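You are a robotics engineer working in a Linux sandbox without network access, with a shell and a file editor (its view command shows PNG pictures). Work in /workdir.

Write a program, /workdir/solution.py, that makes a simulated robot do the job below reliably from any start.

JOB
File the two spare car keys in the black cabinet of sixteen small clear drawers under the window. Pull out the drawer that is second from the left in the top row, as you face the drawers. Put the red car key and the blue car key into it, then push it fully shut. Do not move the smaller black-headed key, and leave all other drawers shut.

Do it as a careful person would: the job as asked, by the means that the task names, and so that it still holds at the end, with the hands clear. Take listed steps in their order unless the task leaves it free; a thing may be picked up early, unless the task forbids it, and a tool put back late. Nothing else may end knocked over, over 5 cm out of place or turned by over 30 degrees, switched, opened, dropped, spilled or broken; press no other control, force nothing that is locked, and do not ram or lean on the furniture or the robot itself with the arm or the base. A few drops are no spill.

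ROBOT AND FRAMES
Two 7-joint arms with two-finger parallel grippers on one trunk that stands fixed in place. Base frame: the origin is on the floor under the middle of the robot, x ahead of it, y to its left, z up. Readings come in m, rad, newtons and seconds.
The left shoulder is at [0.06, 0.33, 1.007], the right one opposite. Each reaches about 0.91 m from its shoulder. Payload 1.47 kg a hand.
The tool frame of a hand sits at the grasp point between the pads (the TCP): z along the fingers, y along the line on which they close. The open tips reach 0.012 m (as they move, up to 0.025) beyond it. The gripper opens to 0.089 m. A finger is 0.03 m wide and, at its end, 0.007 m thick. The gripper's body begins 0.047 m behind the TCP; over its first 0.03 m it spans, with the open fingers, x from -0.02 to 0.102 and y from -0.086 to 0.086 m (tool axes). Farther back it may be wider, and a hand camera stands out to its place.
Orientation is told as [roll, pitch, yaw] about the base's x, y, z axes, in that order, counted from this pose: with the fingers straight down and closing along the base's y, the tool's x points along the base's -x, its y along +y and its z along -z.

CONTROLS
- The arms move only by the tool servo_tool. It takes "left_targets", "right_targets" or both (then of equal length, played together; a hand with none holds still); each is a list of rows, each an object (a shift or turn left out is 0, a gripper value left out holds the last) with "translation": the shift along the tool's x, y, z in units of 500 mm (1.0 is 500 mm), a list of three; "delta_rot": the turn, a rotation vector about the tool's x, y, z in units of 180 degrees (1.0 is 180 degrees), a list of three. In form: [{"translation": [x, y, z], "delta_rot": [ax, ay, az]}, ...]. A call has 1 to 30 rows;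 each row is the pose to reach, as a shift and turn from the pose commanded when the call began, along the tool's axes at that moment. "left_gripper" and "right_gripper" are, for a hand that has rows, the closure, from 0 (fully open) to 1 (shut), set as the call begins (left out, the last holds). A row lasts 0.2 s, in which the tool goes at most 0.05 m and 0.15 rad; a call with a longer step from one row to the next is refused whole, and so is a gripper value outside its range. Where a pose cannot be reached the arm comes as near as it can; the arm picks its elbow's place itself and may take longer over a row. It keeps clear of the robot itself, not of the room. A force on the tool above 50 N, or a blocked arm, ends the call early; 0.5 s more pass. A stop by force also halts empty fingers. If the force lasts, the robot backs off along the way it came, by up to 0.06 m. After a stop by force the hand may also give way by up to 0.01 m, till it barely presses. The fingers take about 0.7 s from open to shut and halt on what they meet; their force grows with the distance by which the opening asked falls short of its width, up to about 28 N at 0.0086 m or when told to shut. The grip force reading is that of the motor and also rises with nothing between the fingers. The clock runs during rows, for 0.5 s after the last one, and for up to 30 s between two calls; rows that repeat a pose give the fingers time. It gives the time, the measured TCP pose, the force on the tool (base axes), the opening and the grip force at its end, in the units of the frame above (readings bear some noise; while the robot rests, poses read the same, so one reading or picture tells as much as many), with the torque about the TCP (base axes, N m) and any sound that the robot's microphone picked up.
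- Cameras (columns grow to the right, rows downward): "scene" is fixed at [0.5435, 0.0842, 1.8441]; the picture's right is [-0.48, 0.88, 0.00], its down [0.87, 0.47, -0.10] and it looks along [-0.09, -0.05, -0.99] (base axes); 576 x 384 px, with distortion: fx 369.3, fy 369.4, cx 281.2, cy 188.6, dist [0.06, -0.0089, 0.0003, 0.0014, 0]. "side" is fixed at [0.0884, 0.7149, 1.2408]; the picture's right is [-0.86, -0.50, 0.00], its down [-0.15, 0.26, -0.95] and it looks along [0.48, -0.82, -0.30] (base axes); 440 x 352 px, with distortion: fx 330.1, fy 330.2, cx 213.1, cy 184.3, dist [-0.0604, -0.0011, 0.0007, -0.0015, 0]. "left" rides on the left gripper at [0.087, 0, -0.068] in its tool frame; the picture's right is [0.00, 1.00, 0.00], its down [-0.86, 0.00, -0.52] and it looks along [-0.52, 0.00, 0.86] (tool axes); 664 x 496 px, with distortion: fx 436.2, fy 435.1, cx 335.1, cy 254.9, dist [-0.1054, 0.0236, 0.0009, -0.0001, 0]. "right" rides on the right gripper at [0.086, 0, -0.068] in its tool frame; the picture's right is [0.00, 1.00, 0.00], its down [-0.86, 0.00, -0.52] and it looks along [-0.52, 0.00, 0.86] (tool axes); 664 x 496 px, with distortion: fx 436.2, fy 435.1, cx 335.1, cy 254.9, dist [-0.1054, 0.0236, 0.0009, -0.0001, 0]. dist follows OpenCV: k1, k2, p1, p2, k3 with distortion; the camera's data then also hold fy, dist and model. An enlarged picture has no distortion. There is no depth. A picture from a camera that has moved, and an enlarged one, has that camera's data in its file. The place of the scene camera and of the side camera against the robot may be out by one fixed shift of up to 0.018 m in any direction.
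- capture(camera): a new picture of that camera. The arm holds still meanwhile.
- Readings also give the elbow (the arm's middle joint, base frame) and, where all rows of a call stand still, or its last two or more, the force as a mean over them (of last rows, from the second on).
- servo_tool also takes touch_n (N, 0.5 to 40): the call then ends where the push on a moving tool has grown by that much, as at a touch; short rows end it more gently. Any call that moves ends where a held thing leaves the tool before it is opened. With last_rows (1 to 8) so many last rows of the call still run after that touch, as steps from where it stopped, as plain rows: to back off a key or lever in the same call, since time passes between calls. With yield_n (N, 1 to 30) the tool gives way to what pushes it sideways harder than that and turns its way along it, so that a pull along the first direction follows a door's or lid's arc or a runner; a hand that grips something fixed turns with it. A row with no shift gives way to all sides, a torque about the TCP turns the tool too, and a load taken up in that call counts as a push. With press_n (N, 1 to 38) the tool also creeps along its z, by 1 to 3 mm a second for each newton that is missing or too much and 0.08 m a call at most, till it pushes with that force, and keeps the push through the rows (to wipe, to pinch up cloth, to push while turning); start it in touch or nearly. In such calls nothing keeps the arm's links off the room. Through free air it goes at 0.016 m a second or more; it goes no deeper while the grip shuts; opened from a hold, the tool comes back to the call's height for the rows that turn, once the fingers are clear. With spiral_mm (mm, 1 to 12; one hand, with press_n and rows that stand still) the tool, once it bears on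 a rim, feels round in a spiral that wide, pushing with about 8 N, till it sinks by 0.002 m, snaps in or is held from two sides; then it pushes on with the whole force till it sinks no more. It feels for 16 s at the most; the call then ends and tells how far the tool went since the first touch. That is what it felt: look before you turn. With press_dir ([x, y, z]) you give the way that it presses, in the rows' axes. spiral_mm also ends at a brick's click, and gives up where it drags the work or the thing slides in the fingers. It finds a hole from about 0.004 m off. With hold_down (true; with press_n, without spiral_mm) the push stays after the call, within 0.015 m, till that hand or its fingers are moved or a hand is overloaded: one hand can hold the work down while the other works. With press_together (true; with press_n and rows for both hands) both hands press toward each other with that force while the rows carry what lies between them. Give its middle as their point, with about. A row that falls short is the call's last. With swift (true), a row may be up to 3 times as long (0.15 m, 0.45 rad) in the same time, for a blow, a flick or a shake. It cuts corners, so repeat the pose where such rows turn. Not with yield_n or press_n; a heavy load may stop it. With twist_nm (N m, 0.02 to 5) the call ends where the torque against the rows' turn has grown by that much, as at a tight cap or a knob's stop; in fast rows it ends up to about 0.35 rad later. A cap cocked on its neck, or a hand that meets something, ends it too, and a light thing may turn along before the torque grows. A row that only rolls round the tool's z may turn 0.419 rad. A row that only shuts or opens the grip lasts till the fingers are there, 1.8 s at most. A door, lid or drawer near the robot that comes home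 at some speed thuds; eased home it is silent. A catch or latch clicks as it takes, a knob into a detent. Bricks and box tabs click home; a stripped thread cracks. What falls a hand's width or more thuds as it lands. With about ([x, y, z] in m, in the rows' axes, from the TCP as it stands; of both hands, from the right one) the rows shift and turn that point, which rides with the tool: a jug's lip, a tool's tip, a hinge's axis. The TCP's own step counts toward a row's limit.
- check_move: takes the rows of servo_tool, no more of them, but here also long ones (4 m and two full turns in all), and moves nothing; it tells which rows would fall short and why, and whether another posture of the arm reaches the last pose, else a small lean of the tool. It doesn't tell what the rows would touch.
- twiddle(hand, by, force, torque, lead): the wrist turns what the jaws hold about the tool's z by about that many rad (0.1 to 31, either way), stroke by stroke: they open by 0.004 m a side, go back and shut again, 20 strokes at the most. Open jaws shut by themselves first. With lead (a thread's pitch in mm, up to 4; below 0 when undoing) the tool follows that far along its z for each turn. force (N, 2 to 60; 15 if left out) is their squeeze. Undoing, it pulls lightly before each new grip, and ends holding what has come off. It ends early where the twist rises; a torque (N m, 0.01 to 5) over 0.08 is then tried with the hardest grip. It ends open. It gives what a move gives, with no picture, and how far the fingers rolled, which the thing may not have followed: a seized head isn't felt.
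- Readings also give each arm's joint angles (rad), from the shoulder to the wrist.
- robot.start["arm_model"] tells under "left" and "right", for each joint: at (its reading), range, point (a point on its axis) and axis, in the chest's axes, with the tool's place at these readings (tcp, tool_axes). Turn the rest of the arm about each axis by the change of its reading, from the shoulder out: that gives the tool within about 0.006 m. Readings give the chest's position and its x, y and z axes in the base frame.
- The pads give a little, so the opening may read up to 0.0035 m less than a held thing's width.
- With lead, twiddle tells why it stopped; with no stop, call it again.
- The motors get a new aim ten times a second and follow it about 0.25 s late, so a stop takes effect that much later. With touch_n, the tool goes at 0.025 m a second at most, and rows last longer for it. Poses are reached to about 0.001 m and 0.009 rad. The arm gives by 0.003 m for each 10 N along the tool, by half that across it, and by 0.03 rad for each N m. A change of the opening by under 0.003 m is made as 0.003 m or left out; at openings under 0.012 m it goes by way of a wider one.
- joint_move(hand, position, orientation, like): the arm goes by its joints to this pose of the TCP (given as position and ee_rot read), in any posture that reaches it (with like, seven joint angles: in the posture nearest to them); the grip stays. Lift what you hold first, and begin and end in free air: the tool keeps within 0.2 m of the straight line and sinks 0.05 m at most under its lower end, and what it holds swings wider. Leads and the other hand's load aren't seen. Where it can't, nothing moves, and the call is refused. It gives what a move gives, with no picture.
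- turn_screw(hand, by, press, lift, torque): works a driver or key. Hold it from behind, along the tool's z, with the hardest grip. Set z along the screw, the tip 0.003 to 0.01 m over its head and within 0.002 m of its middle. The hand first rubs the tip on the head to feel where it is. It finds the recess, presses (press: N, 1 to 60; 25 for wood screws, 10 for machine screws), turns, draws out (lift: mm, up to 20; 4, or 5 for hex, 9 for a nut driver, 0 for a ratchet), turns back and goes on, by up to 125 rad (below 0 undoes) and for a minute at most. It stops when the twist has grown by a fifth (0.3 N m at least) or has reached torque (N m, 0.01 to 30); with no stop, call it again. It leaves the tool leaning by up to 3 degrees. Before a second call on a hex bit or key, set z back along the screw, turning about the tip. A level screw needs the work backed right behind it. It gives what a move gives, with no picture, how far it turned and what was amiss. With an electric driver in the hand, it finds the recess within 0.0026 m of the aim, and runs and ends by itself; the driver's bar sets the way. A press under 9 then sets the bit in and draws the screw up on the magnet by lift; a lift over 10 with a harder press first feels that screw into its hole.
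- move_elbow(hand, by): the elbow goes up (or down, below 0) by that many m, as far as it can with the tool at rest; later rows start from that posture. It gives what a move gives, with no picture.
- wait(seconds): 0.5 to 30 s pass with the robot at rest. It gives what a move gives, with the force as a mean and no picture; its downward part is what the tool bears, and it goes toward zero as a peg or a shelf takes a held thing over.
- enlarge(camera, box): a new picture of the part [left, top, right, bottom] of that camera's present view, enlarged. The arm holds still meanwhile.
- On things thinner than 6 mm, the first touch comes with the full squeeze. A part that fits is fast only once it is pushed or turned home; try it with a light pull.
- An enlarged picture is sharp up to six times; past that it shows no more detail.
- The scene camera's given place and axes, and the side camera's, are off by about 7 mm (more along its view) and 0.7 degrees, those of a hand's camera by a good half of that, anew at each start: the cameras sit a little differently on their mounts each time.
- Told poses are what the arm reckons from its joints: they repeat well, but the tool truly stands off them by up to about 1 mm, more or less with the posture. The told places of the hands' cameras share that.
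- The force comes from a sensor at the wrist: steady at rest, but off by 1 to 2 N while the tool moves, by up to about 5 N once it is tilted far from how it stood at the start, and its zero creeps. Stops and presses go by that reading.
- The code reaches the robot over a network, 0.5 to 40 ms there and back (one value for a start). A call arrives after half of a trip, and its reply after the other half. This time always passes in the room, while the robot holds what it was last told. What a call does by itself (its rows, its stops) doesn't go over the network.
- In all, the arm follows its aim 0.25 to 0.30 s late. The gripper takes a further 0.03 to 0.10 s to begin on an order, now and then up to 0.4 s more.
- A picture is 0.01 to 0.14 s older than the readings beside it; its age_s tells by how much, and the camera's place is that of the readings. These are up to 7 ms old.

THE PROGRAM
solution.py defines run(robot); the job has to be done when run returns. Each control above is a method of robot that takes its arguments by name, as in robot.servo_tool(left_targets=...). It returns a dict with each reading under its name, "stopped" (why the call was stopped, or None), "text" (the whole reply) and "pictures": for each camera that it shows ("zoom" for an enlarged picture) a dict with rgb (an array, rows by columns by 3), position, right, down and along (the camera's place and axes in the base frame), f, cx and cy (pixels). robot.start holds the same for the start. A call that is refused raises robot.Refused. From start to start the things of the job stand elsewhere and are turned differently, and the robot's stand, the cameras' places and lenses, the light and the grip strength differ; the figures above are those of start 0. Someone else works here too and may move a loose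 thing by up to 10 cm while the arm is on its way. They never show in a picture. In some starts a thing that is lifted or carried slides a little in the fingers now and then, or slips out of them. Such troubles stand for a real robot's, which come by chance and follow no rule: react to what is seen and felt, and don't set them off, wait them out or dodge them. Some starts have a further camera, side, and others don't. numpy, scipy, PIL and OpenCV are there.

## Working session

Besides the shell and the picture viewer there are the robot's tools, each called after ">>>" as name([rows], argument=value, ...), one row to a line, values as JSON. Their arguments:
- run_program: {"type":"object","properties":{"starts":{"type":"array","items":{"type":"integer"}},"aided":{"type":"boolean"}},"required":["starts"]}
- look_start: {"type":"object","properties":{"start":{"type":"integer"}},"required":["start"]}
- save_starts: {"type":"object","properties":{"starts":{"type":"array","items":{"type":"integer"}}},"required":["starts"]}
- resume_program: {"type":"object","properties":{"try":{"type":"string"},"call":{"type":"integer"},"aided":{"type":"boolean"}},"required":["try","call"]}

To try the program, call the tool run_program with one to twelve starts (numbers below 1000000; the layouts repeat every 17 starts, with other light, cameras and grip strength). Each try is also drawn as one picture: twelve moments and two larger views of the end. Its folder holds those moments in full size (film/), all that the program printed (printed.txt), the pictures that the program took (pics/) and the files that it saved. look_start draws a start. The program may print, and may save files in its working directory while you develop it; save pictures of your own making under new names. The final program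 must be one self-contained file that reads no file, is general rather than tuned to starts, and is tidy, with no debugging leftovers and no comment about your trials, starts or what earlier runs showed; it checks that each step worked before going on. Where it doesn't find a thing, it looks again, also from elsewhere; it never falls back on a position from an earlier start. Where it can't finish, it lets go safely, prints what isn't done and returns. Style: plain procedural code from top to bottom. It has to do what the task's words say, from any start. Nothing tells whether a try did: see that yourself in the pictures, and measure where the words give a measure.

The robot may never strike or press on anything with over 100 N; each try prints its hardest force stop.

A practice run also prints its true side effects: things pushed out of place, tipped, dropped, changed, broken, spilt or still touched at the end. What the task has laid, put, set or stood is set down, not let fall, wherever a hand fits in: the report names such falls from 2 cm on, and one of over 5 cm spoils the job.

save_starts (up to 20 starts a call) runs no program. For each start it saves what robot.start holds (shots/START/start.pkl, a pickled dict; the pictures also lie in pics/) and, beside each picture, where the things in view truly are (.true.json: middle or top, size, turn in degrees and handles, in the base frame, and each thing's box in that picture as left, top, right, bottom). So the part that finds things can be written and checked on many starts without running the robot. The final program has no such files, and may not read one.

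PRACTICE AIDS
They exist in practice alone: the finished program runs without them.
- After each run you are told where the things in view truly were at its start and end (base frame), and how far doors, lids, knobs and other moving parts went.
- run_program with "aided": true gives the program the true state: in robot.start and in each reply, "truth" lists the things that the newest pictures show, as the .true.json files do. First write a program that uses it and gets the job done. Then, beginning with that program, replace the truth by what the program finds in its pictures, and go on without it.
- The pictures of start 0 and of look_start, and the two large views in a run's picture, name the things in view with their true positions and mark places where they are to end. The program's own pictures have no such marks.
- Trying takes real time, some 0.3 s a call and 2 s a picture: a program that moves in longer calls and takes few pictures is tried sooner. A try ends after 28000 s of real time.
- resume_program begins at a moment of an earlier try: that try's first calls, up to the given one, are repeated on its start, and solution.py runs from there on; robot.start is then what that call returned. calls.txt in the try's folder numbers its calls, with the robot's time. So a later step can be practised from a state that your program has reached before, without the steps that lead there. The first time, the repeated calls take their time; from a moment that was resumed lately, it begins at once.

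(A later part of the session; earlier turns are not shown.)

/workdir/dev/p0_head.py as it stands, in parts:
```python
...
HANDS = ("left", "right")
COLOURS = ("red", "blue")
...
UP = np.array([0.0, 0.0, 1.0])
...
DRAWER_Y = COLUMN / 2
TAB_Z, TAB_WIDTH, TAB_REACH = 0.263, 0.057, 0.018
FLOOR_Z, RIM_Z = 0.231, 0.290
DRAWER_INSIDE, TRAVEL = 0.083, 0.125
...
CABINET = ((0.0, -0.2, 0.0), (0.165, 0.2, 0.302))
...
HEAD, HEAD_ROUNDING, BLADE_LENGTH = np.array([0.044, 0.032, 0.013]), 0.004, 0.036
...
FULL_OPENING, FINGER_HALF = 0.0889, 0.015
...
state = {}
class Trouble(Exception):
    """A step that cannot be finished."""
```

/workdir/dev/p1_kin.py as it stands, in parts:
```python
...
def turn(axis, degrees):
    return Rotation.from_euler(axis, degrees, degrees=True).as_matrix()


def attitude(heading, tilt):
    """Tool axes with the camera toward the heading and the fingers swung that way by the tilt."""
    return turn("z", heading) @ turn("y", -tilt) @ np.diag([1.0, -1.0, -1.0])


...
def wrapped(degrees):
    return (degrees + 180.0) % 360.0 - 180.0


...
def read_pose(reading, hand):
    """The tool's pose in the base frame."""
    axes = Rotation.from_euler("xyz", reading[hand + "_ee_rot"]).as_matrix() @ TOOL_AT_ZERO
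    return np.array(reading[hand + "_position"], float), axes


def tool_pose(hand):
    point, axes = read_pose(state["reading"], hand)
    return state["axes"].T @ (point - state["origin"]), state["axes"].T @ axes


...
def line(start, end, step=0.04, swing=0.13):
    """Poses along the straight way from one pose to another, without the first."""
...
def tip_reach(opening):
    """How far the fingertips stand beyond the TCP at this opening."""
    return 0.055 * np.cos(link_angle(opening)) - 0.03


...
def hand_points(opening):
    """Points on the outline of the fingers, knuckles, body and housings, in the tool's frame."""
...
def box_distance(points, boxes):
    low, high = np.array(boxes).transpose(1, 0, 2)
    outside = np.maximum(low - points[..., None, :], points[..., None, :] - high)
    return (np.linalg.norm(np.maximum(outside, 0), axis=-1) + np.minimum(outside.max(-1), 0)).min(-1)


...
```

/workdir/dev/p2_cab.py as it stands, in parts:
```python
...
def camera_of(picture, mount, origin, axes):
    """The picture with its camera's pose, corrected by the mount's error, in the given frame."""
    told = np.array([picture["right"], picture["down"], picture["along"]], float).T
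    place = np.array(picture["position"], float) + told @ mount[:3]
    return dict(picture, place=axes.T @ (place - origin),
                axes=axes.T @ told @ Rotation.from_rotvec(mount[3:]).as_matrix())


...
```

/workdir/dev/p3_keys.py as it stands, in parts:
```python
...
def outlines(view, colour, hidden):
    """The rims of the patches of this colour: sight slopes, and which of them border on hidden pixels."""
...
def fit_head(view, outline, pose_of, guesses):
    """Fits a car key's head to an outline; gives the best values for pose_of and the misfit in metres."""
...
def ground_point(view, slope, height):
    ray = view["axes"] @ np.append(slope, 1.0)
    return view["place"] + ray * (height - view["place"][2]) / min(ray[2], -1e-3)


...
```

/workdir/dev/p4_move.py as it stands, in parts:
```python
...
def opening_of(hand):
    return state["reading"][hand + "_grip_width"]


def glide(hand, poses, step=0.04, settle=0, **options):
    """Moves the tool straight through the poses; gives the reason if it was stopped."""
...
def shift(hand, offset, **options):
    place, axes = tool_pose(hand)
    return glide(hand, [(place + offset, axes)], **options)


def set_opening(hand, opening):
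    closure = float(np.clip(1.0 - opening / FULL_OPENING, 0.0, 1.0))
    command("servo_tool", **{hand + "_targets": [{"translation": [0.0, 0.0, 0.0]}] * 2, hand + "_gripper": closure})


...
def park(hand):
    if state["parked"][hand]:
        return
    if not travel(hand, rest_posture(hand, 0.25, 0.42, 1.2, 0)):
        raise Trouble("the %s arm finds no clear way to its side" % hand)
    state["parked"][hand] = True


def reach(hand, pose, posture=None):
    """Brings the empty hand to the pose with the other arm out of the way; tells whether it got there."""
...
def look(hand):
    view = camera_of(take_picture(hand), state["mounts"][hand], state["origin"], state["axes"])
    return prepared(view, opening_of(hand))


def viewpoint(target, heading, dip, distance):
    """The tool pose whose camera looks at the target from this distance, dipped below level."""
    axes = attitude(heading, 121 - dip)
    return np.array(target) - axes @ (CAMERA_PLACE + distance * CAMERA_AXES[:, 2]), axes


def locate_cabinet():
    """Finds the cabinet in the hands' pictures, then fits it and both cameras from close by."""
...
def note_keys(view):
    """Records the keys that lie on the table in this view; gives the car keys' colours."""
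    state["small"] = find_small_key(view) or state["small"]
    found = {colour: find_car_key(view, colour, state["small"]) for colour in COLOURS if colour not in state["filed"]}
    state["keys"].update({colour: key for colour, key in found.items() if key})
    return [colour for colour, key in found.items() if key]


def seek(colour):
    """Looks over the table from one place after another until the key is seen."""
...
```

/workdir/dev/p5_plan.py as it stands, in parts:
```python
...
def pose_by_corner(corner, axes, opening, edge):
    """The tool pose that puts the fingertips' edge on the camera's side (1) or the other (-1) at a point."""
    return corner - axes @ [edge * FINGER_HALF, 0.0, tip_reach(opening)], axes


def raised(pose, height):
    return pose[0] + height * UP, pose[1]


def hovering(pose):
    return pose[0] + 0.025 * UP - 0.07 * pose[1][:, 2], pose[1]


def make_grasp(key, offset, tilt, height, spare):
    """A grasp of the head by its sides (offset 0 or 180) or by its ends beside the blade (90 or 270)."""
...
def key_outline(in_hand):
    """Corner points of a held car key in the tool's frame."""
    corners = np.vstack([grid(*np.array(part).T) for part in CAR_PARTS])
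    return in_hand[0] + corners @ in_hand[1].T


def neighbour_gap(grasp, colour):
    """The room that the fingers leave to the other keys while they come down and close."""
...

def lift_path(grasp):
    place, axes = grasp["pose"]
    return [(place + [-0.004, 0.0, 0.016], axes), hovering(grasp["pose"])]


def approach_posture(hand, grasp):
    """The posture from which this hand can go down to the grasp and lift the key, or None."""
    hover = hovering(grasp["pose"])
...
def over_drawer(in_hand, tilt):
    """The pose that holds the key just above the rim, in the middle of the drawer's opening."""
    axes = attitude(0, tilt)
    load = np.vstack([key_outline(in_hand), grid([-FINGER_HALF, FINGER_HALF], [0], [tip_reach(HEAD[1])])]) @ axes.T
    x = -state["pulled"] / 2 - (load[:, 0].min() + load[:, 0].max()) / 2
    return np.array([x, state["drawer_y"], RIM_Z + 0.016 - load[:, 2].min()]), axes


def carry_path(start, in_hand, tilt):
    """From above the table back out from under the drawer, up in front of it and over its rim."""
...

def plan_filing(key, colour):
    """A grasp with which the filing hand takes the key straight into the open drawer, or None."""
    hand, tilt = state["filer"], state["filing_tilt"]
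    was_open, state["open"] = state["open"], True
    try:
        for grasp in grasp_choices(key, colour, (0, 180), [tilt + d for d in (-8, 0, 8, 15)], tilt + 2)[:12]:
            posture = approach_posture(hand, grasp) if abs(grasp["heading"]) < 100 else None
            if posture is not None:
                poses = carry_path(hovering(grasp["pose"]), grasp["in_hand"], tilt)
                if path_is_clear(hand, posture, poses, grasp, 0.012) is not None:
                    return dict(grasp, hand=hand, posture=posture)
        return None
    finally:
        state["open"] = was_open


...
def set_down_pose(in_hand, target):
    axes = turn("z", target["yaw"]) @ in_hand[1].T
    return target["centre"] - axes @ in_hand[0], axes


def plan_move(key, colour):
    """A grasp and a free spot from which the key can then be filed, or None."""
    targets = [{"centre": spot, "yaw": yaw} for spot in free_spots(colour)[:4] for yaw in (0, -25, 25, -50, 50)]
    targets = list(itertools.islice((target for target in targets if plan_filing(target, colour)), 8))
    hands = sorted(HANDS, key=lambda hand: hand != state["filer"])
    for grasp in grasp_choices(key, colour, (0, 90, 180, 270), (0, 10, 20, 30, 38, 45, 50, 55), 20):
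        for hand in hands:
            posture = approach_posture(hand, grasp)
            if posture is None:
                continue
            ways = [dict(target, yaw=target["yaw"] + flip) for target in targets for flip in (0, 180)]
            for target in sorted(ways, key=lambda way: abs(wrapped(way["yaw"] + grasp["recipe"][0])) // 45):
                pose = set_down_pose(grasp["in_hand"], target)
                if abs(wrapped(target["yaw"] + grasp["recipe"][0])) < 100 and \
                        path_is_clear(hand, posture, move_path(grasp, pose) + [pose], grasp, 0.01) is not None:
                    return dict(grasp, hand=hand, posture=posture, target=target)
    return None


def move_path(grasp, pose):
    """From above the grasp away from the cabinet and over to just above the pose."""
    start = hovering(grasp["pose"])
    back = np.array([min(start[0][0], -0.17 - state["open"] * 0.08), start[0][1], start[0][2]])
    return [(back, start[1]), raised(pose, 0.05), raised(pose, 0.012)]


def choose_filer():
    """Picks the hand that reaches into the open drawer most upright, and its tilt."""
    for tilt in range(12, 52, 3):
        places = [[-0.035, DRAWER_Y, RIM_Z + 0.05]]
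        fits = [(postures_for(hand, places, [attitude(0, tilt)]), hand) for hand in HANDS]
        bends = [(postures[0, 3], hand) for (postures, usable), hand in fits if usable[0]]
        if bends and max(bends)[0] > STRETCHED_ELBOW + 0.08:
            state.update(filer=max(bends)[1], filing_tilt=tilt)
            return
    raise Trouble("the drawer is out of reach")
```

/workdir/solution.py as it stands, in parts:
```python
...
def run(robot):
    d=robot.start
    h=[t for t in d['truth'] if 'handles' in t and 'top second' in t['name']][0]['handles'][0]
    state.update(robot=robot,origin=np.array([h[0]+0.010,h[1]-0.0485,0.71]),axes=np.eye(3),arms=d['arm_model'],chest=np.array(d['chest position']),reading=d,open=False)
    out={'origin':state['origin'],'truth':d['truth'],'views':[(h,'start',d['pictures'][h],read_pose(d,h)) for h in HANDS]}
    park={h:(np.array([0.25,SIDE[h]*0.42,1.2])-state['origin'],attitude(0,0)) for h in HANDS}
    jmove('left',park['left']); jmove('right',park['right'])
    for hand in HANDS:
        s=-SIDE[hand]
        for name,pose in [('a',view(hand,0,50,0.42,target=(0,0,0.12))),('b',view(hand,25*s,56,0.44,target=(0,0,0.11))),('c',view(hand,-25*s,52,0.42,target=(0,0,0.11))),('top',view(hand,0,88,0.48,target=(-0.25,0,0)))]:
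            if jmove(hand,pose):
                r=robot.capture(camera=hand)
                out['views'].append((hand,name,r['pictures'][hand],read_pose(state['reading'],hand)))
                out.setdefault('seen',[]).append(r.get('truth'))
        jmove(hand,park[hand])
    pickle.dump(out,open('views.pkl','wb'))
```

```bash
cd /workdir/dev; python3 - <<'E'
s=open('p5_plan.py').read()
s=s.replace('''def lift_path(grasp):
    place, axes = grasp["pose"]
    return [(place + [-0.004, 0.0, 0.016], axes), hovering(grasp["pose"])]
''','''def lift_path(grasp):
    """Up from the grasp, and first out from under the tabs where the key lies close to them."""
    place, axes = grasp["pose"]
    foremost = (place + key_outline(grasp["in_hand"]) @ axes.T)[:, 0].max()
    back = np.array([-max(0.004, foremost + TAB_REACH + 0.012), 0.0, 0.0])
    return [(place + [-0.004, 0.0, 0.016], axes), (place + back + 0.022 * UP, axes), hovering((place + back, axes))]
''')
s=s.replace('''                poses = carry_path(hovering(grasp["pose"]), grasp["in_hand"], tilt)
''','''                lifted = lift_path(grasp)[-1]
                poses = [lifted] + carry_path(lifted, grasp["in_hand"], tilt)
''')
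s=s.replace('''move_path(grasp, pose) + [pose]''','''move_path(lift_path(grasp)[-1], pose) + [pose]''')
s=s.replace('''def move_path(grasp, pose):
    """From above the grasp away from the cabinet and over to just above the pose."""
    start = hovering(grasp["pose"])
''','''def move_path(start, pose):
    """From a lifted pose away from the cabinet and over to just above the other."""
''')
s=s.replace("return [(back, start[1]), raised(pose, 0.05), raised(pose, 0.012)]","return [start, (back, start[1]), raised(pose, 0.05), raised(pose, 0.012)]")
s=s.replace("places = [[-0.035, DRAWER_Y, RIM_Z + 0.05]]","places = [[-0.043, DRAWER_Y, RIM_Z + 0.05]]").replace("STRETCHED_ELBOW + 0.08","STRETCHED_ELBOW + 0.05").replace("range(12, 52, 3)","range(12, 52, 2)")
s=s.replace('''def plan_filing(key, colour):''','''def lowering_path(in_hand, tilt, at_back):
    """From over the rim down to the drawer's floor, at its back or its front as far as the hand fits."""
    start, axes = over_drawer(in_hand, tilt)
    front, back = -state["pulled"] + 0.003, -state["pulled"] + 0.146
    walls = [((front - TAB_REACH, -1, FLOOR_Z), (front, 1, RIM_Z + 0.002)), ((back, -1, FLOOR_Z), (0.2, 1, RIM_Z)),
             ((0.0, -1, RIM_Z - 0.004), (0.2, 1, CABINET[1][2] + 0.002))]
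    outline = np.vstack([key_outline(in_hand), hand_points(HEAD[1])])
    entered = (start - 0.036 * UP, axes)
    depth = RIM_Z + 0.016 - FLOOR_Z
    paths = []
    for ahead in np.arange(-0.02, 0.046, 0.003)[::-1 if at_back else 1]:
        end = start + [ahead, 0.0, -depth]
        poses = [entered, (end + 0.024 * UP, axes), (end, axes)]
        places = np.array([pose[0] for leg in zip(poses, poses[1:]) for pose in line(*leg, 0.005)])
        gap = box_distance(places[:, None] + outline @ axes.T, walls).min()
        paths.append((-min(gap, 0.005), len(paths), poses))
    return min(paths)[2]


def plan_filing(key, colour):''')
open('p5_plan.py','w').write(s)
E
python3 t_plan.py | grep -E "None [0-9]|^[0-9]" | cut -c1-14 | tr '\n' ';'
cat > p6_task.py <<'E'


# ---------------------------------------------------------------- the drawer

def tab_pose(x, opening):
    """Fingers on both sides of the tab, their leading corner at this depth."""
    corner = np.array([x, state["drawer_y"], TAB_Z + 0.001])
    return pose_by_corner(corner, attitude(0, max(42, state["filing_tilt"])), opening, 1)


def corner_depth(hand):
    place, axes = tool_pose(hand)
    return (place + axes @ [FINGER_HALF, 0.0, tip_reach(TAB_OPENING)])[0]


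def face_drawer(hand):
    """Brings the parted fingers to just before the drawer's front."""
    x = -state["pulled"]
    if not reach(hand, raised(tab_pose(x - 0.075, TAB_OPENING), 0.03)):
        raise Trouble("the drawer's tab cannot be reached")
    set_opening(hand, TAB_OPENING)
    glide(hand, [tab_pose(x - 0.035, TAB_OPENING)], settle=1)
    return glide(hand, [tab_pose(x - 0.008, TAB_OPENING)], step=0.005, touch_n=5) is None


def leave_drawer(hand):
    shift(hand, [-0.04, 0.0, 0.003], step=0.02)
    shift(hand, [-0.035, 0.0, 0.03])


def push_home(hand):
    """Eases the drawer in until it stands fast; gives the depth of the fingertips on its front."""
    if corner_depth(hand) < -0.014:
        glide(hand, [tab_pose(-0.012, TAB_OPENING)], step=0.005, touch_n=12)
    glide(hand, [tab_pose(0.012, TAB_OPENING)], step=0.0015, touch_n=7)
    command("wait", seconds=0.5)
    return corner_depth(hand)


def open_drawer():
    hand = state["filer"]
    for _ in range(3):
        face_drawer(hand)
        front = push_home(hand)
        state.update(pulled=0.0, open=False)
        if abs(front) < 0.008:
            state.setdefault("front", front)
            glide(hand, [tab_pose(front - 0.002, TAB_WIDTH)], step=0.002)
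            set_opening(hand, 0.0)
            if abs(opening_of(hand) - TAB_WIDTH) < 0.008:
                pull_out(hand)
            set_opening(hand, TAB_OPENING)
        leave_drawer(hand)
        if state["pulled"] > TRAVEL - 0.012:
            return
    raise Trouble("the drawer did not come out")


def pull_out(hand):
    start = tool_pose(hand)[0]
    state["open"] = True
    if not shift(hand, [-(TRAVEL - 0.01), 0.0, 0.0], step=0.01, yield_n=4):
        shift(hand, [-0.015, 0.0, 0.0], step=0.0015, touch_n=4)
    end = tool_pose(hand)[0]
    if abs(opening_of(hand) - TAB_WIDTH) < 0.008:
        state.update(pulled=min(start[0] - end[0], TRAVEL), drawer_y=end[1])
    else:
        state["pulled"] = TRAVEL - 0.02


def shut_drawer():
    hand = state["filer"]
    for _ in range(3):
        face_drawer(hand)
        gap = state["front"] - push_home(hand)
        state.update(pulled=max(gap, 0.0), open=gap > 0.0015)
        leave_drawer(hand)
        if not state["open"]:
            return
    raise Trouble("the drawer stays %.0f mm open" % (1000 * state["pulled"]))


# ---------------------------------------------------------------- the keys

def holding(hand):
    return 0.008 < opening_of(hand) < 0.055


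def pick(grasp, colour):
    """Checks the key from close by, then takes and lifts it; gives the grasp as made, or None."""
    hand, planned = grasp["hand"], state["keys"][colour]
    if not reach(hand, hovering(grasp["pose"]), grasp["posture"]):
        return None
    set_opening(hand, FULL_OPENING)
    if colour not in note_keys(look(hand)):
        del state["keys"][colour]
        return None
    key = state["keys"][colour]
    offset, *rest = grasp["recipe"]
    if abs(wrapped(key["yaw"] - planned["yaw"])) > 90:
        offset = (offset + 180) % 360
    made = dict(grasp, **make_grasp(key, offset, *rest))
    if (np.linalg.norm(key["centre"] - planned["centre"]) > 0.005 or abs(wrapped(made["heading"] - grasp["heading"])) > 7
            or neighbour_gap(made, colour) < 0.0005):
        return None
    set_opening(hand, made["opening"])
    stopped = glide(hand, [raised(made["pose"], 0.02)], step=0.02, settle=1)
    stopped = stopped or glide(hand, [made["pose"]], step=0.003, touch_n=4)
    if stopped:
        shift(hand, 0.002 * UP)
    if (tool_pose(hand)[0] - made["pose"][0])[2] < 0.005:
        set_opening(hand, 0.0)
        if abs(opening_of(hand) - made["width"]) < 0.007:
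            glide(hand, lift_path(made), step=0.012)
            if holding(hand):
                state["keys"].pop(colour)
                return made
        set_opening(hand, made["opening"])
    glide(hand, [raised(made["pose"], 0.02), hovering(made["pose"])], step=0.02)
    state["keys"].pop(colour)
    return None


def see_in_hand(hand, colour, in_hand):
    """The held key's pose in the tool's frame as the camera shows it, or the expected one."""
    picture = take_picture(hand)
    view = camera_of(picture, state["mounts"][hand], *read_pose(state["reading"], hand))

    def held(values):
        return in_hand[0] + [values[0], 0.0, values[1]], turn("y", values[2]) @ in_hand[1]

    unhidden = np.zeros(picture["rgb"].shape[:2], bool)
    fits = [fit_head(view, outline, held, [[0.0, 0.0, 0.0]]) for outline in outlines(view, colour, unhidden)]
    values, misfit = min(fits + [(np.zeros(3), 0.002)], key=lambda fit: fit[1])
    note("in hand", values * [1000, 1000, 1], misfit, [(f[0] * [1000, 1000, 1], f[1]) for f in fits])
    return in_hand


def let_go(hand, spare):
    """Opens a little and draws the fingers straight back."""
    set_opening(hand, opening_of(hand) + spare)
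    place, axes = tool_pose(hand)
    glide(hand, [(place - 0.03 * axes[:, 2], axes), (place - 0.085 * axes[:, 2] + 0.015 * UP, axes)], step=0.015)


def move_key(grasp, colour):
    """Lays the key on the free spot that the grasp was planned for."""
    grasp = pick(grasp, colour)
    if grasp is None:
        return
    hand = grasp["hand"]
    turned = turn("z", grasp["target"]["yaw"]) @ grasp["in_hand"][1].T
    flip = 180 if turned[1, 1] > 0.5 else 0
    pose = set_down_pose(grasp["in_hand"], dict(grasp["target"], yaw=grasp["target"]["yaw"] + flip))
    path = move_path(tool_pose(hand), pose)
    glide(hand, path[1:-1], step=0.025)
    if holding(hand):
        glide(hand, [raised(pose, 0.008)], step=0.005, touch_n=3) or glide(hand, [raised(pose, -0.003)], step=0.0015, touch_n=3)
        state["keys"][colour] = grasp["target"]
    let_go(hand, 0.02)
    set_opening(hand, FULL_OPENING)
    if colour not in note_keys(look(hand)):
        state["keys"].pop(colour, None)


def is_in_drawer(colour):
    """Looks into the open drawer for the key."""
    hand = state["filer"]
    for target, dip in (((-0.05, DRAWER_Y, FLOOR_Z), 80), ((-0.06, DRAWER_Y, FLOOR_Z), 66)):
        if not reach(hand, viewpoint(target, 0, dip, 0.26)):
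            continue
        set_opening(hand, FULL_OPENING)
        view = look(hand)
        for slopes, _ in outlines(view, colour, view["hidden"]):
            spot = ground_point(view, slopes.mean(0), FLOOR_Z + 0.012)
            span = np.ptp(slopes, axis=0).max() * np.linalg.norm(spot - view["place"])
            note("drawer", colour, spot, span)
            if -state["pulled"] < spot[0] < 0.03 and abs(spot[1] - state["drawer_y"]) < DRAWER_INSIDE / 2 and span > 0.03:
                return True
    return False


def put_in_drawer(grasp, colour):
    """Takes the key and sets it down in the drawer; tells whether it was taken."""
    grasp = pick(grasp, colour)
    if grasp is None:
        return False
    hand, tilt = grasp["hand"], state["filing_tilt"]
    path = carry_path(tool_pose(hand), grasp["in_hand"], tilt)
    glide(hand, path[:-1], step=0.03)
    if holding(hand):
        in_hand = see_in_hand(hand, colour, grasp["in_hand"])
        goal = over_drawer(in_hand, tilt)
        glide(hand, [(np.array([tool_pose(hand)[0][0], goal[0][1], goal[0][2]]), goal[1]), goal], step=0.025, settle=1)
        if holding(hand):
            see_in_hand(hand, colour, grasp["in_hand"])
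            lowering = lowering_path(in_hand, tilt, at_back=not state["filed"])
            glide(hand, lowering[:2], step=0.005, touch_n=3) or glide(hand, lowering[2:], step=0.002, touch_n=3)
            note("lowered", (tool_pose(hand)[0] - lowering[2][0]) * 1000)
            take_picture(hand)
            shift(hand, 0.003 * UP)
            let_go(hand, 0.01)
    return True


def make_fileable(colour):
    """Finds the key and, if it lies awkwardly, lays it on a free spot; gives the grasp for filing it."""
    for _ in range(8):
        if colour not in state["keys"] and not seek(colour):
            raise Trouble("the %s key was not found" % colour)
        grasp = plan_filing(state["keys"][colour], colour)
        if grasp:
            return grasp
        for name in sorted(state["keys"], key=lambda name: name != colour):
            grasp = plan_move(state["keys"][name], name)
            if grasp:
                move_key(grasp, name)
                break
            if state["open"]:
                shut_drawer()
                break
        else:
            break
    raise Trouble("there is no way to take the %s key" % colour)


def file_key(colour):
    for _ in range(8):
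        grasp = make_fileable(colour)
        if not state["open"]:
            open_drawer()
        if put_in_drawer(grasp, colour) and is_in_drawer(colour):
            state["filed"].append(colour)
            return
    raise Trouble("the %s key could not be put into the drawer" % colour)


def run(robot):
    state.clear()
    state.update(robot=robot, reading=robot.start, arms=robot.start["arm_model"], origin=np.zeros(3), axes=np.eye(3),
                 chest=np.array(robot.start["chest position"], float), parked=dict.fromkeys(HANDS, False),
                 keys={}, small=None, filed=[], open=False, pulled=0.0, drawer_y=DRAWER_Y)
    try:
        locate_cabinet()
        choose_filer()
        for colour in COLOURS:
            make_fileable(colour)
        for colour in COLOURS:
            file_key(colour)
        shut_drawer()
        park(state["filer"])
        print("Both car keys are in the drawer, and it is shut.")
    except Trouble as trouble:
        print("Not done:", trouble)
E
sed -i 's/^TAB_Z, TAB_WIDTH, TAB_REACH = .*/TAB_Z, TAB_WIDTH, TAB_REACH, TAB_OPENING = 0.263, 0.057, 0.018, 0.069/' p0_head.py
sed -i 's/x = -state\["pulled"\] \/ 2 - (load/x = -(state["pulled"] or TRAVEL) \/ 2 - (load/' p5_plan.py
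cat > p9_debug.py <<'E'


import pickle as _pickle, traceback as _tb, time as _time
np.set_printoptions(precision=3, suppress=True, linewidth=250)
_log = open("log.txt", "w")
_depth = [0]
def note(*a):
    print("  " * _depth[0], *a, file=_log, flush=True)
def _short(v):
    if isinstance(v, dict):
        return {k: _short(x) for k, x in v.items() if k in ("recipe", "hand", "target", "centre", "yaw", "heading", "misfit", "ends")}
    if isinstance(v, float): return round(float(v), 4)
    if isinstance(v, list): return [_short(x) for x in v]
    return v
def _wrap(name, quiet=False):
    f = globals()[name]
    def g(*a, **k):
        if not quiet: note(">", name, *[x for x in a if isinstance(x, str)])
        _depth[0] += 1
        try: r = f(*a, **k)
        finally: _depth[0] -= 1
        note("<", name, *[x for x in a if isinstance(x, str)], _short(r))
        return r
    globals()[name] = g
for _n in ("locate_cabinet", "open_drawer", "shut_drawer", "pick", "move_key", "put_in_drawer", "is_in_drawer", "seek", "make_fileable"):
    _wrap(_n)
for _n in ("push_home", "find_car_key", "find_small_key", "plan_move"):
    _wrap(_n, True)
_calls = [0]
_command = command
def command(name, **k):
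    r = _command(name, **k); _calls[0] += 1
    hand = k.get("hand") or ("left" if "left_targets" in k else "right" if "right_targets" in k else None)
    if hand:
        d = state["reading"]
        note(_calls[0], name[:5], hand[0], "t", d["t"], tool_pose(hand)[0] * 1000 // 0.1 / 10, "F", d[hand + "_ft_force"], "w", d[hand + "_grip_width"], d[hand + "_finger_force"],
             {a: b for a, b in k.items() if a in ("touch_n", "yield_n")} or "", r or "", d.get("sound", ""), *[l for l in d["text"].split("\n") if ": " not in l])
    return r
_shots = []
_take = take_picture
def take_picture(hand):
    p = _take(hand); _calls[0] += 1
    _shots.append(dict(hand=hand, pic={k: v for k, v in p.items() if k != "rgb"}, call=_calls[0], pose=read_pose(state["reading"], hand), opening=opening_of(hand)))
    note("picture", len(_shots) - 1)
    return p
_run = run
def run(robot):
    try:
        _run(robot)
    except Exception:
        note(_tb.format_exc()); print(_tb.format_exc()[-600:])
    note("origin", state["origin"], np.degrees(np.arctan2(state["axes"][1, 0], state["axes"][0, 0])), state.get("filer"), state.get("filing_tilt"), state.get("front"), state.get("drawer_y"))
    _pickle.dump(dict(shots=_shots, state={k: v for k, v in state.items() if k not in ("robot", "reading")}), open("shots.pkl", "wb"))
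E
cat > build.sh <<'E'
cd /workdir/dev
cat p0_head.py p1_kin.py p2_cab.py p3_keys.py p4_move.py p5_plan.py p6_task.py $1 > ../solution.py
python3 -m pyflakes ../solution.py 2>/dev/null; python3 -c "compile(open('/workdir/solution.py').read(),'s','exec')"
E
sh build.sh p9_debug.py
```

```text
0 left 12 (arr;1 left 16 (arr;2 left 26 (arr;3 left 20 (arr;4 left 16 (arr;5 right 12 (ar;6 left 12 (arr;7 left 12 (arr;8 left 16 (arr;9 left 16 (arr;10 left 26 (ar;11 left 32 (ar;12 left 12 (ar;     blue [-0.;13 right 28 (a;14 left 26 (ar;15 left 32 (ar;16 left 20 (ar;
```

>>> run_program(starts=[0])

```text
start 0: the program ran to its end; ended at 213 s after 141 calls; force stops 0; side effects: none; picture: runs/005_start0/film.png
truly, at the start (base frame, m): top second sundries cabinet drawer middle [0.81, 0.059, 0.958], slid to 0.0 (shut 0.0, open 0.125); car key middle [0.362, 0.118, 0.716], turned -60.0 degrees; top second sundries cabinet drawer inside top [0.811, 0.059, 0.941], turned -90.0 degrees; car key middle [0.504, -0.016, 0.716], turned -151.0 degrees
truly, at the end (base frame, m): top second sundries cabinet drawer middle [0.81, 0.059, 0.958], slid to -0.0 (shut 0.0, open 0.125); car key middle [0.833, 0.058, 0.947], turned 0.0 degrees; car key middle [0.787, 0.058, 0.96], turned -180.0 degrees
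truly, parts that move: top second sundries cabinet drawer slides from 0 (shut) to 125 (open) mm: 0 at the start, 0 to 122.7 on the way, -0 at the end; top right sundries cabinet drawer slides from 0 (shut) to 125 (open) mm: 0 at the start, 0 to 0 on the way, 0 at the end; top third sundries cabinet drawer slides from 0 (shut) to 125 (open) mm: 0 at the start, 0 to 0 on the way, 0 at the end; second right sundries cabinet drawer slides from 0 (shut) to 125 (open) mm: 0 at the start, 0 to 0 on the way, 0 at the end; second third sundries cabinet drawer slides from 0 (shut) to 125 (open) mm: 0 at the start, 0 to 0 on the way, 0 at the end; second second sundries cabinet drawer slides from 0 (shut) to 125 (open) mm: 0 at the start, 0 to 0 on the way, 0 at the end; third right sundries cabinet drawer slides from 0 (shut) to 125 (open) mm: 0 at the start, 0 to 0 on the way, 0 at the end; third third sundries cabinet drawer slides from 0 (shut) to 125 (open) mm: 0 at the start, 0 to 0 on the way, 0 at the end
Both car keys are in the drawer, and it is shut.
```

```bash
cd /workdir; cut -c1-190 runs/005_start0/log.txt | sed -n '14,400p' | sed 's/^ *//' | grep -v "^picture"; ls runs/005_start0/pics/*.png | wc -l
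```

```text
18 joint r t 33.7 [-195.1  -90.9  359.7] F [-1.1, -1.0, -0.5] w 0.0888 0.0   
< locate_cabinet None
> make_fileable red
> seek red
21 joint r t 37.8 [-322.5    0.5  395.7] F [-0.4, -0.2, -0.2] w 0.0888 0.0   
22 servo r t 38.8 [-322.2    0.5  395.2] F [-0.2, -0.3, -0.3] w 0.0888 0.0   
< find_small_key {'centre': array([-0.152,  0.039,  0.003]), 'yaw': 180.0}
< find_car_key red {'centre': array([-0.383,  0.123,  0.006]), 'yaw': -58.7397, 'misfit': 0.0006, 'ends': [np.float32(0.17376827), np.float32(0.22185045)]}
< find_car_key blue {'centre': array([-0.217, -0.018,  0.006]), 'yaw': -151.0833, 'misfit': 0.0007, 'ends': [np.float32(0.023211341), np.float32(0.46837276)]}
< seek red True
< make_fileable red {'recipe': (0, 12, 0.0025, 0.024), 'heading': -58.7397, 'hand': 'left'}
> make_fileable blue
< make_fileable blue {'recipe': (180, 20, 0.0025, 0.024), 'heading': 28.9167, 'hand': 'left'}
> make_fileable red
< make_fileable red {'recipe': (0, 12, 0.0025, 0.024), 'heading': -58.7397, 'hand': 'left'}
> open_drawer
25 joint r t 42.6 [-485.8 -430.6  488.7] F [0.1, 0.3, -0.2] w 0.0888 0.0   
26 joint l t 44.6 [-377.3  149.4  408.9] F [-0.3, 0.0, -0.7] w 0.0888 0.1   
27 joint l t 46.5 [-98.8  48.3 297.7] F [-0.6, -0.1, -0.5] w 0.0888 0.1   
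28 servo l t 47.6 [-98.8  48.6 297.8] F [-0.3, -0.1, -0.7] w 0.0688 0.0   
29 servo l t 48.8 [-58.9  48.8 267.3] F [-0.3, -0.1, -0.6] w 0.0688 0.0   
30 servo l t 50.6 [-31.9  48.  267.8] F [-0.3, -0.1, -0.8] w 0.0688 0.0 {'touch_n': 5}  
31 servo l t 52.9 [-24.7  47.9 267.6] F [-1.6, 0.2, -0.6] w 0.0691 0.1 {'touch_n': 7} stopped in row 9 (left hand): the force on the tool changed by as much as was asked; the commanded 
< push_home left -0.0009
33 servo l t 55.2 [-28.3  49.  270.4] F [-0.2, -0.3, -0.7] w 0.0688 0.1   
34 servo l t 56.6 [-28.4  48.8 270. ] F [-0.5, -2.2, -0.5] w 0.0557 27.4   
35 servo l t 59.6 [-143.4   48.2  269.9] F [0.1, -2.2, -0.5] w 0.0557 27.2 {'yield_n': 4}  
36 servo l t 61.7 [-150.9   47.8  270.5] F [-0.5, -2.1, -0.7] w 0.056 28.3 {'touch_n': 4} stopped in row 8 (left hand): the force on the tool changed by as much as was asked; the commande
37 servo l t 63.3 [-150.5   47.9  270.6] F [-0.2, -0.1, -0.6] w 0.0696 0.1   
38 servo l t 64.5 [-191.1   48.4  273.3] F [-0.2, 0.5, -0.9] w 0.0696 0.1   
39 servo l t 65.6 [-226.5   48.1  303.3] F [0.0, -0.1, -0.6] w 0.0696 0.1   
< open_drawer None
> put_in_drawer red
> pick red
40 joint l t 68.6 [-392.   136.4  123. ] F [0.0, 0.0, -0.3] w 0.0696 0.0   
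41 servo l t 69.8 [-392.1  136.4  123. ] F [-0.1, 0.0, -0.5] w 0.0883 0.0   
< find_small_key None
< find_car_key red {'centre': array([-0.382,  0.122,  0.006]), 'yaw': -59.7614, 'misfit': 0.0005, 'ends': [np.float32(0.090568736), np.float32(0.32668144)]}
< find_car_key blue None
44 servo l t 72.3 [-392.1  136.4  123. ] F [0.0, -0.1, -0.4] w 0.0563 0.1   
45 servo l t 73.8 [-382.8  122.1   49.7] F [-0.1, -0.1, -0.2] w 0.0563 0.2   
46 servo l t 75.8 [-382.9  123.3   29.1] F [0.1, 0.2, -0.2] w 0.0563 0.0 {'touch_n': 4}  
47 servo l t 77.2 [-382.7  123.2   29.2] F [0.0, -0.2, -0.2] w 0.032 27.9   
48 servo l t 79.8 [-394.7  135.1  123. ] F [-0.2, -0.2, -0.7] w 0.032 27.6   
< pick red {'recipe': (0, 12, 0.0025, 0.024), 'heading': -59.7614, 'hand': 'left'}
49 servo l t 83.7 [-262.4   48.4  336.3] F [-0.1, -0.3, -0.7] w 0.032 27.9   
in hand [0. 0. 0.] 0.002 [(array([ 21.16 , -28.314,  39.376]), np.float64(0.013101339700244121)), (array([ 18.652, -25.486,  35.341]), np.float64(0.013052418241443103))]
52 servo l t 87.4 [-80.1  48.1 334.6] F [-0.1, 0.0, -0.5] w 0.032 26.9   
in hand [0. 0. 0.] 0.002 [(array([ 19.395, -28.   ,  35.52 ]), np.float64(0.012558223391633963)), (array([ 16.024, -22.19 ,  37.948]), np.float64(0.012840985292117413))]
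55 servo l t 92.5 [-43.2  48.1 284.5] F [-0.4, -0.2, -0.4] w 0.032 27.5 {'touch_n': 3}  
56 servo l t 95.7 [-42.6  48.3 263.5] F [-0.3, 1.2, -0.1] w 0.032 27.4 {'touch_n': 3} stopped in row 12 (left hand): the force on the tool changed by as much as was asked; the commanded p
lowered [0.654 0.455 2.961]
59 servo l t 97.5 [-43.5  47.5 266.8] F [0.1, -0.1, -0.6] w 0.032 28.1   
60 servo l t 98.6 [-42.8  48.3 267.7] F [0.6, 1.8, 1.5] w 0.0416 0.0   
61 servo l t 100.8 [-60.8  46.8 364.4] F [0.0, -0.1, -0.4] w 0.0419 0.1   
< put_in_drawer red True
> is_in_drawer red
62 joint l t 102.8 [-116.3   48.7  378.2] F [-0.3, 0.0, -0.5] w 0.0419 0.1   
63 servo l t 104.2 [-115.9   48.3  378.5] F [-0.3, 0.0, -0.6] w 0.0888 0.1   
drawer red [-0.045  0.048  0.243] 0.04331097442491199
< is_in_drawer red True
> make_fileable blue
< make_fileable blue {'recipe': (180, 20, 0.0025, 0.024), 'heading': 28.9167, 'hand': 'left'}
> put_in_drawer blue
> pick blue
66 joint l t 107.0 [-377.3  149.6  410.1] F [-0.4, -0.1, -0.2] w 0.0888 0.2   
67 joint l t 109.0 [-239.   -30.7  120.9] F [-0.3, -0.2, -0.2] w 0.0888 0.1   
68 servo l t 110.0 [-238.7  -30.7  121.3] F [-0.2, -0.2, -0.3] w 0.0888 0.0   
< find_small_key {'centre': array([-0.151,  0.039,  0.003]), 'yaw': 45.0}
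< find_car_key blue {'centre': array([-0.216, -0.017,  0.006]), 'yaw': -150.9722, 'misfit': 0.0005, 'ends': [np.float32(0.031233791), np.float32(0.53106177)]}
71 servo l t 112.5 [-238.8  -30.7  121.2] F [-0.2, -0.1, -0.4] w 0.056 0.0   
72 servo l t 114.0 [-218.2  -17.5   50.4] F [-0.4, -0.1, -0.4] w 0.056 0.1   
73 servo l t 116.0 [-217.9  -17.8   31.1] F [-0.3, -0.2, -0.4] w 0.056 0.0 {'touch_n': 4}  
74 servo l t 117.4 [-218.4  -17.4   31.1] F [-0.1, -0.1, -0.1] w 0.032 27.9   
75 servo l t 119.9 [-242.5  -29.2  121.4] F [-0.3, -0.2, -0.6] w 0.032 28.0   
< pick blue {'recipe': (180, 20, 0.0025, 0.024), 'heading': 29.0278, 'hand': 'left'}
76 servo l t 122.1 [-263.3   48.7  198.1] F [0.1, 0.2, -0.3] w 0.0 20.6  stopped in row 9 (left hand): the held thing left the tool; the commanded pose is now the measured one 
< put_in_drawer blue True
> is_in_drawer blue
77 joint l t 123.7 [-377.3  150.   410. ] F [-0.4, -0.1, -0.5] w 0.0 20.3   
78 joint l t 125.5 [-115.3   48.8  378.6] F [0.2, -0.1, -0.5] w 0.0 20.7   
79 servo l t 127.0 [-115.7   48.6  378.9] F [-0.3, 0.0, -0.6] w 0.0888 0.1   
82 joint l t 129.6 [-160.    48.3  358.9] F [-0.3, -0.2, -0.4] w 0.0888 0.1   
83 servo l t 130.6 [-159.    48.2  358.4] F [-0.4, -0.1, -0.6] w 0.0888 0.1   
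< is_in_drawer blue False
> make_fileable blue
> seek blue
86 joint l t 133.2 [-323.    -0.1  395.9] F [-0.1, 0.4, -0.4] w 0.0888 0.1   
87 servo l t 134.2 [-322.6   -0.1  395.7] F [-0.3, -0.2, -0.5] w 0.0888 0.1   
< find_small_key {'centre': array([-0.152,  0.04 ,  0.003]), 'yaw': 180.0}
< find_car_key blue {'centre': array([-0.285,  0.055,  0.006]), 'yaw': -178.1579, 'misfit': 0.0008, 'ends': [np.float32(0.020097414), np.float32(0.36265996)]}
< seek blue True
< make_fileable blue {'recipe': (180, 12, 0.0025, 0.024), 'heading': 1.8421, 'hand': 'left'}
> put_in_drawer blue
> pick blue
90 joint l t 136.7 [-301.    55.   122.7] F [-0.3, -0.3, -0.4] w 0.0888 0.2   
91 servo l t 137.7 [-300.5   54.5  122.9] F [-0.2, 0.0, -0.3] w 0.0888 0.1   
< find_small_key None
< find_car_key blue {'centre': array([-0.285,  0.055,  0.006]), 'yaw': -177.3019, 'misfit': 0.0007, 'ends': [np.float32(0.02835694), np.float32(0.3486997)]}
94 servo l t 140.2 [-300.5   54.5  123. ] F [-0.2, 0.0, -0.3] w 0.056 0.1   
95 servo l t 141.8 [-286.4   54.6   49.4] F [-0.1, 0.0, -0.1] w 0.056 0.0   
96 servo l t 143.7 [-285.    54.6   29.7] F [-0.3, -0.1, -0.4] w 0.056 0.1 {'touch_n': 4}  
97 servo l t 145.1 [-285.1   54.7   29.5] F [-0.1, 0.0, -0.3] w 0.0 22.8   
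98 servo l t 146.7 [-285.1   54.7   29.5] F [0.0, 0.1, -0.3] w 0.0563 0.1   
99 servo l t 148.6 [-301.4   54.3  123.6] F [-0.2, -0.1, -0.4] w 0.0563 0.0   
< pick blue None
< put_in_drawer blue False
> make_fileable blue
> seek blue
100 joint l t 150.8 [-322.3   -0.1  394.3] F [-0.2, 0.0, -0.4] w 0.0563 0.0   
101 servo l t 152.2 [-322.3   -0.1  394.3] F [-0.1, 0.1, -0.5] w 0.0888 0.1   
< find_small_key {'centre': array([-0.152,  0.04 ,  0.003]), 'yaw': 180.0}
< find_car_key blue {'centre': array([-0.229,  0.124,  0.006]), 'yaw': -178.4627, 'misfit': 0.0007, 'ends': [np.float32(0.017151207), np.float32(0.4094079)]}
< seek blue True
< make_fileable blue {'recipe': (180, 12, 0.0025, 0.024), 'heading': 1.5373, 'hand': 'left'}
> put_in_drawer blue
> pick blue
104 joint l t 154.7 [-376.3  150.   408.1] F [-0.3, 0.2, -0.4] w 0.0888 0.0   
105 joint l t 157.2 [-244.8  124.   123.2] F [-0.1, -0.1, -0.2] w 0.0888 0.1   
106 servo l t 158.1 [-244.8  124.   123.2] F [-0.2, -0.1, -0.3] w 0.0888 0.0   
< find_small_key {'centre': array([-0.15 ,  0.041,  0.003]), 'yaw': 185.0}
< find_car_key blue {'centre': array([-0.229,  0.125,  0.006]), 'yaw': -177.5523, 'misfit': 0.0006, 'ends': [np.float32(0.03497765), np.float32(0.5410427)]}
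109 servo l t 160.8 [-244.8  124.   123.2] F [-0.3, -0.3, -0.3] w 0.056 0.1   
110 servo l t 162.4 [-230.4  124.4   49.5] F [-0.2, -0.2, -0.3] w 0.056 0.1   
111 servo l t 164.4 [-230.2  124.6   29.3] F [-0.3, -0.1, -0.4] w 0.056 0.1 {'touch_n': 4}  
112 servo l t 165.5 [-230.1  124.6   29.4] F [-0.2, 0.0, -0.2] w 0.032 27.7   
113 servo l t 168.1 [-248.5  124.   123.8] F [-0.1, -0.1, -0.6] w 0.032 27.9   
< pick blue {'recipe': (180, 12, 0.0025, 0.024), 'heading': 2.4477, 'hand': 'left'}
114 servo l t 171.7 [-262.6   47.6  334. ] F [0.0, 0.0, -0.6] w 0.032 28.4   
in hand [ 15.333 -17.347 -82.128] 0.0007841273145125486 [(array([ 15.333, -17.347, -82.128]), np.float64(0.0007841273145125486))]
117 servo l t 175.7 [-43.9  47.  335.4] F [-0.3, 0.1, -0.5] w 0.032 28.5   
in hand [ 16.186 -13.966 -81.488] 0.00105694107901636 [(array([ 16.186, -13.966, -81.488]), np.float64(0.00105694107901636))]
120 servo l t 179.8 [-55.   48.3 284.5] F [-0.4, 0.0, -0.6] w 0.032 27.6 {'touch_n': 3}  
121 servo l t 182.2 [-54.6  47.5 271.4] F [-0.2, 0.0, 0.3] w 0.032 28.2 {'touch_n': 3} stopped in row 10 (left hand): the force on the tool changed by as much as was asked; the commanded 
lowered [ 0.656 -0.373 10.861]
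124 servo l t 184.0 [-54.7  47.9 274.4] F [-0.3, -0.2, -0.7] w 0.032 28.0   
125 servo l t 185.2 [-54.8  47.8 274.4] F [0.0, 0.0, -0.5] w 0.0419 0.1   
126 servo l t 187.3 [-73.2  47.7 372.8] F [-0.2, 0.1, -0.2] w 0.0419 0.2   
< put_in_drawer blue True
> is_in_drawer blue
127 joint l t 189.1 [-115.6   48.5  377.9] F [-0.3, -0.1, -0.7] w 0.0419 0.0   
128 servo l t 190.9 [-115.4   48.4  378. ] F [-0.2, 0.1, -0.7] w 0.0883 0.0   
drawer blue [-0.053  0.048  0.243] 0.045735045220245685
< is_in_drawer blue True
> shut_drawer
131 joint l t 193.4 [-221.4   47.3  297.9] F [-0.3, -0.1, -0.6] w 0.0883 0.1   
132 servo l t 194.6 [-220.5   47.7  298. ] F [-0.4, 0.0, -0.6] w 0.0696 0.1   
133 servo l t 196.5 [-182.2   47.7  268. ] F [-0.3, -0.1, -0.6] w 0.0696 0.0   
134 servo l t 198.3 [-154.1   48.1  267.9] F [-0.3, 0.1, -0.8] w 0.0696 0.1 {'touch_n': 5}  
135 servo l t 203.7 [-35.5  48.5 267.3] F [-0.7, -0.2, -0.8] w 0.0696 0.0 {'touch_n': 12}  
136 servo l t 206.5 [-25.9  46.  267.6] F [-4.2, -0.7, 0.0] w 0.0608 0.2 {'touch_n': 7} stopped in row 11 (left hand): the force on the tool changed by as much as was asked; the command
< push_home left -0.0009
138 servo l t 208.7 [-64.3  47.9 269.9] F [0.0, 0.2, -1.0] w 0.0691 0.1   
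139 servo l t 209.7 [-99.6  48.  300. ] F [-0.3, 0.1, -1.0] w 0.0691 0.0   
< shut_drawer None
140 joint l t 211.4 [-377.6  149.6  409.8] F [-0.2, 0.0, -0.8] w 0.0691 0.0   
141 joint l t 213.3 [-487.8  409.4  490.1] F [-0.1, -0.3, -0.4] w 0.0691 0.0   
origin [0.737 0.01  0.71 ] -0.1350346826212139 left 12 -0.0009420556456774636 0.047891440771643534
27
```

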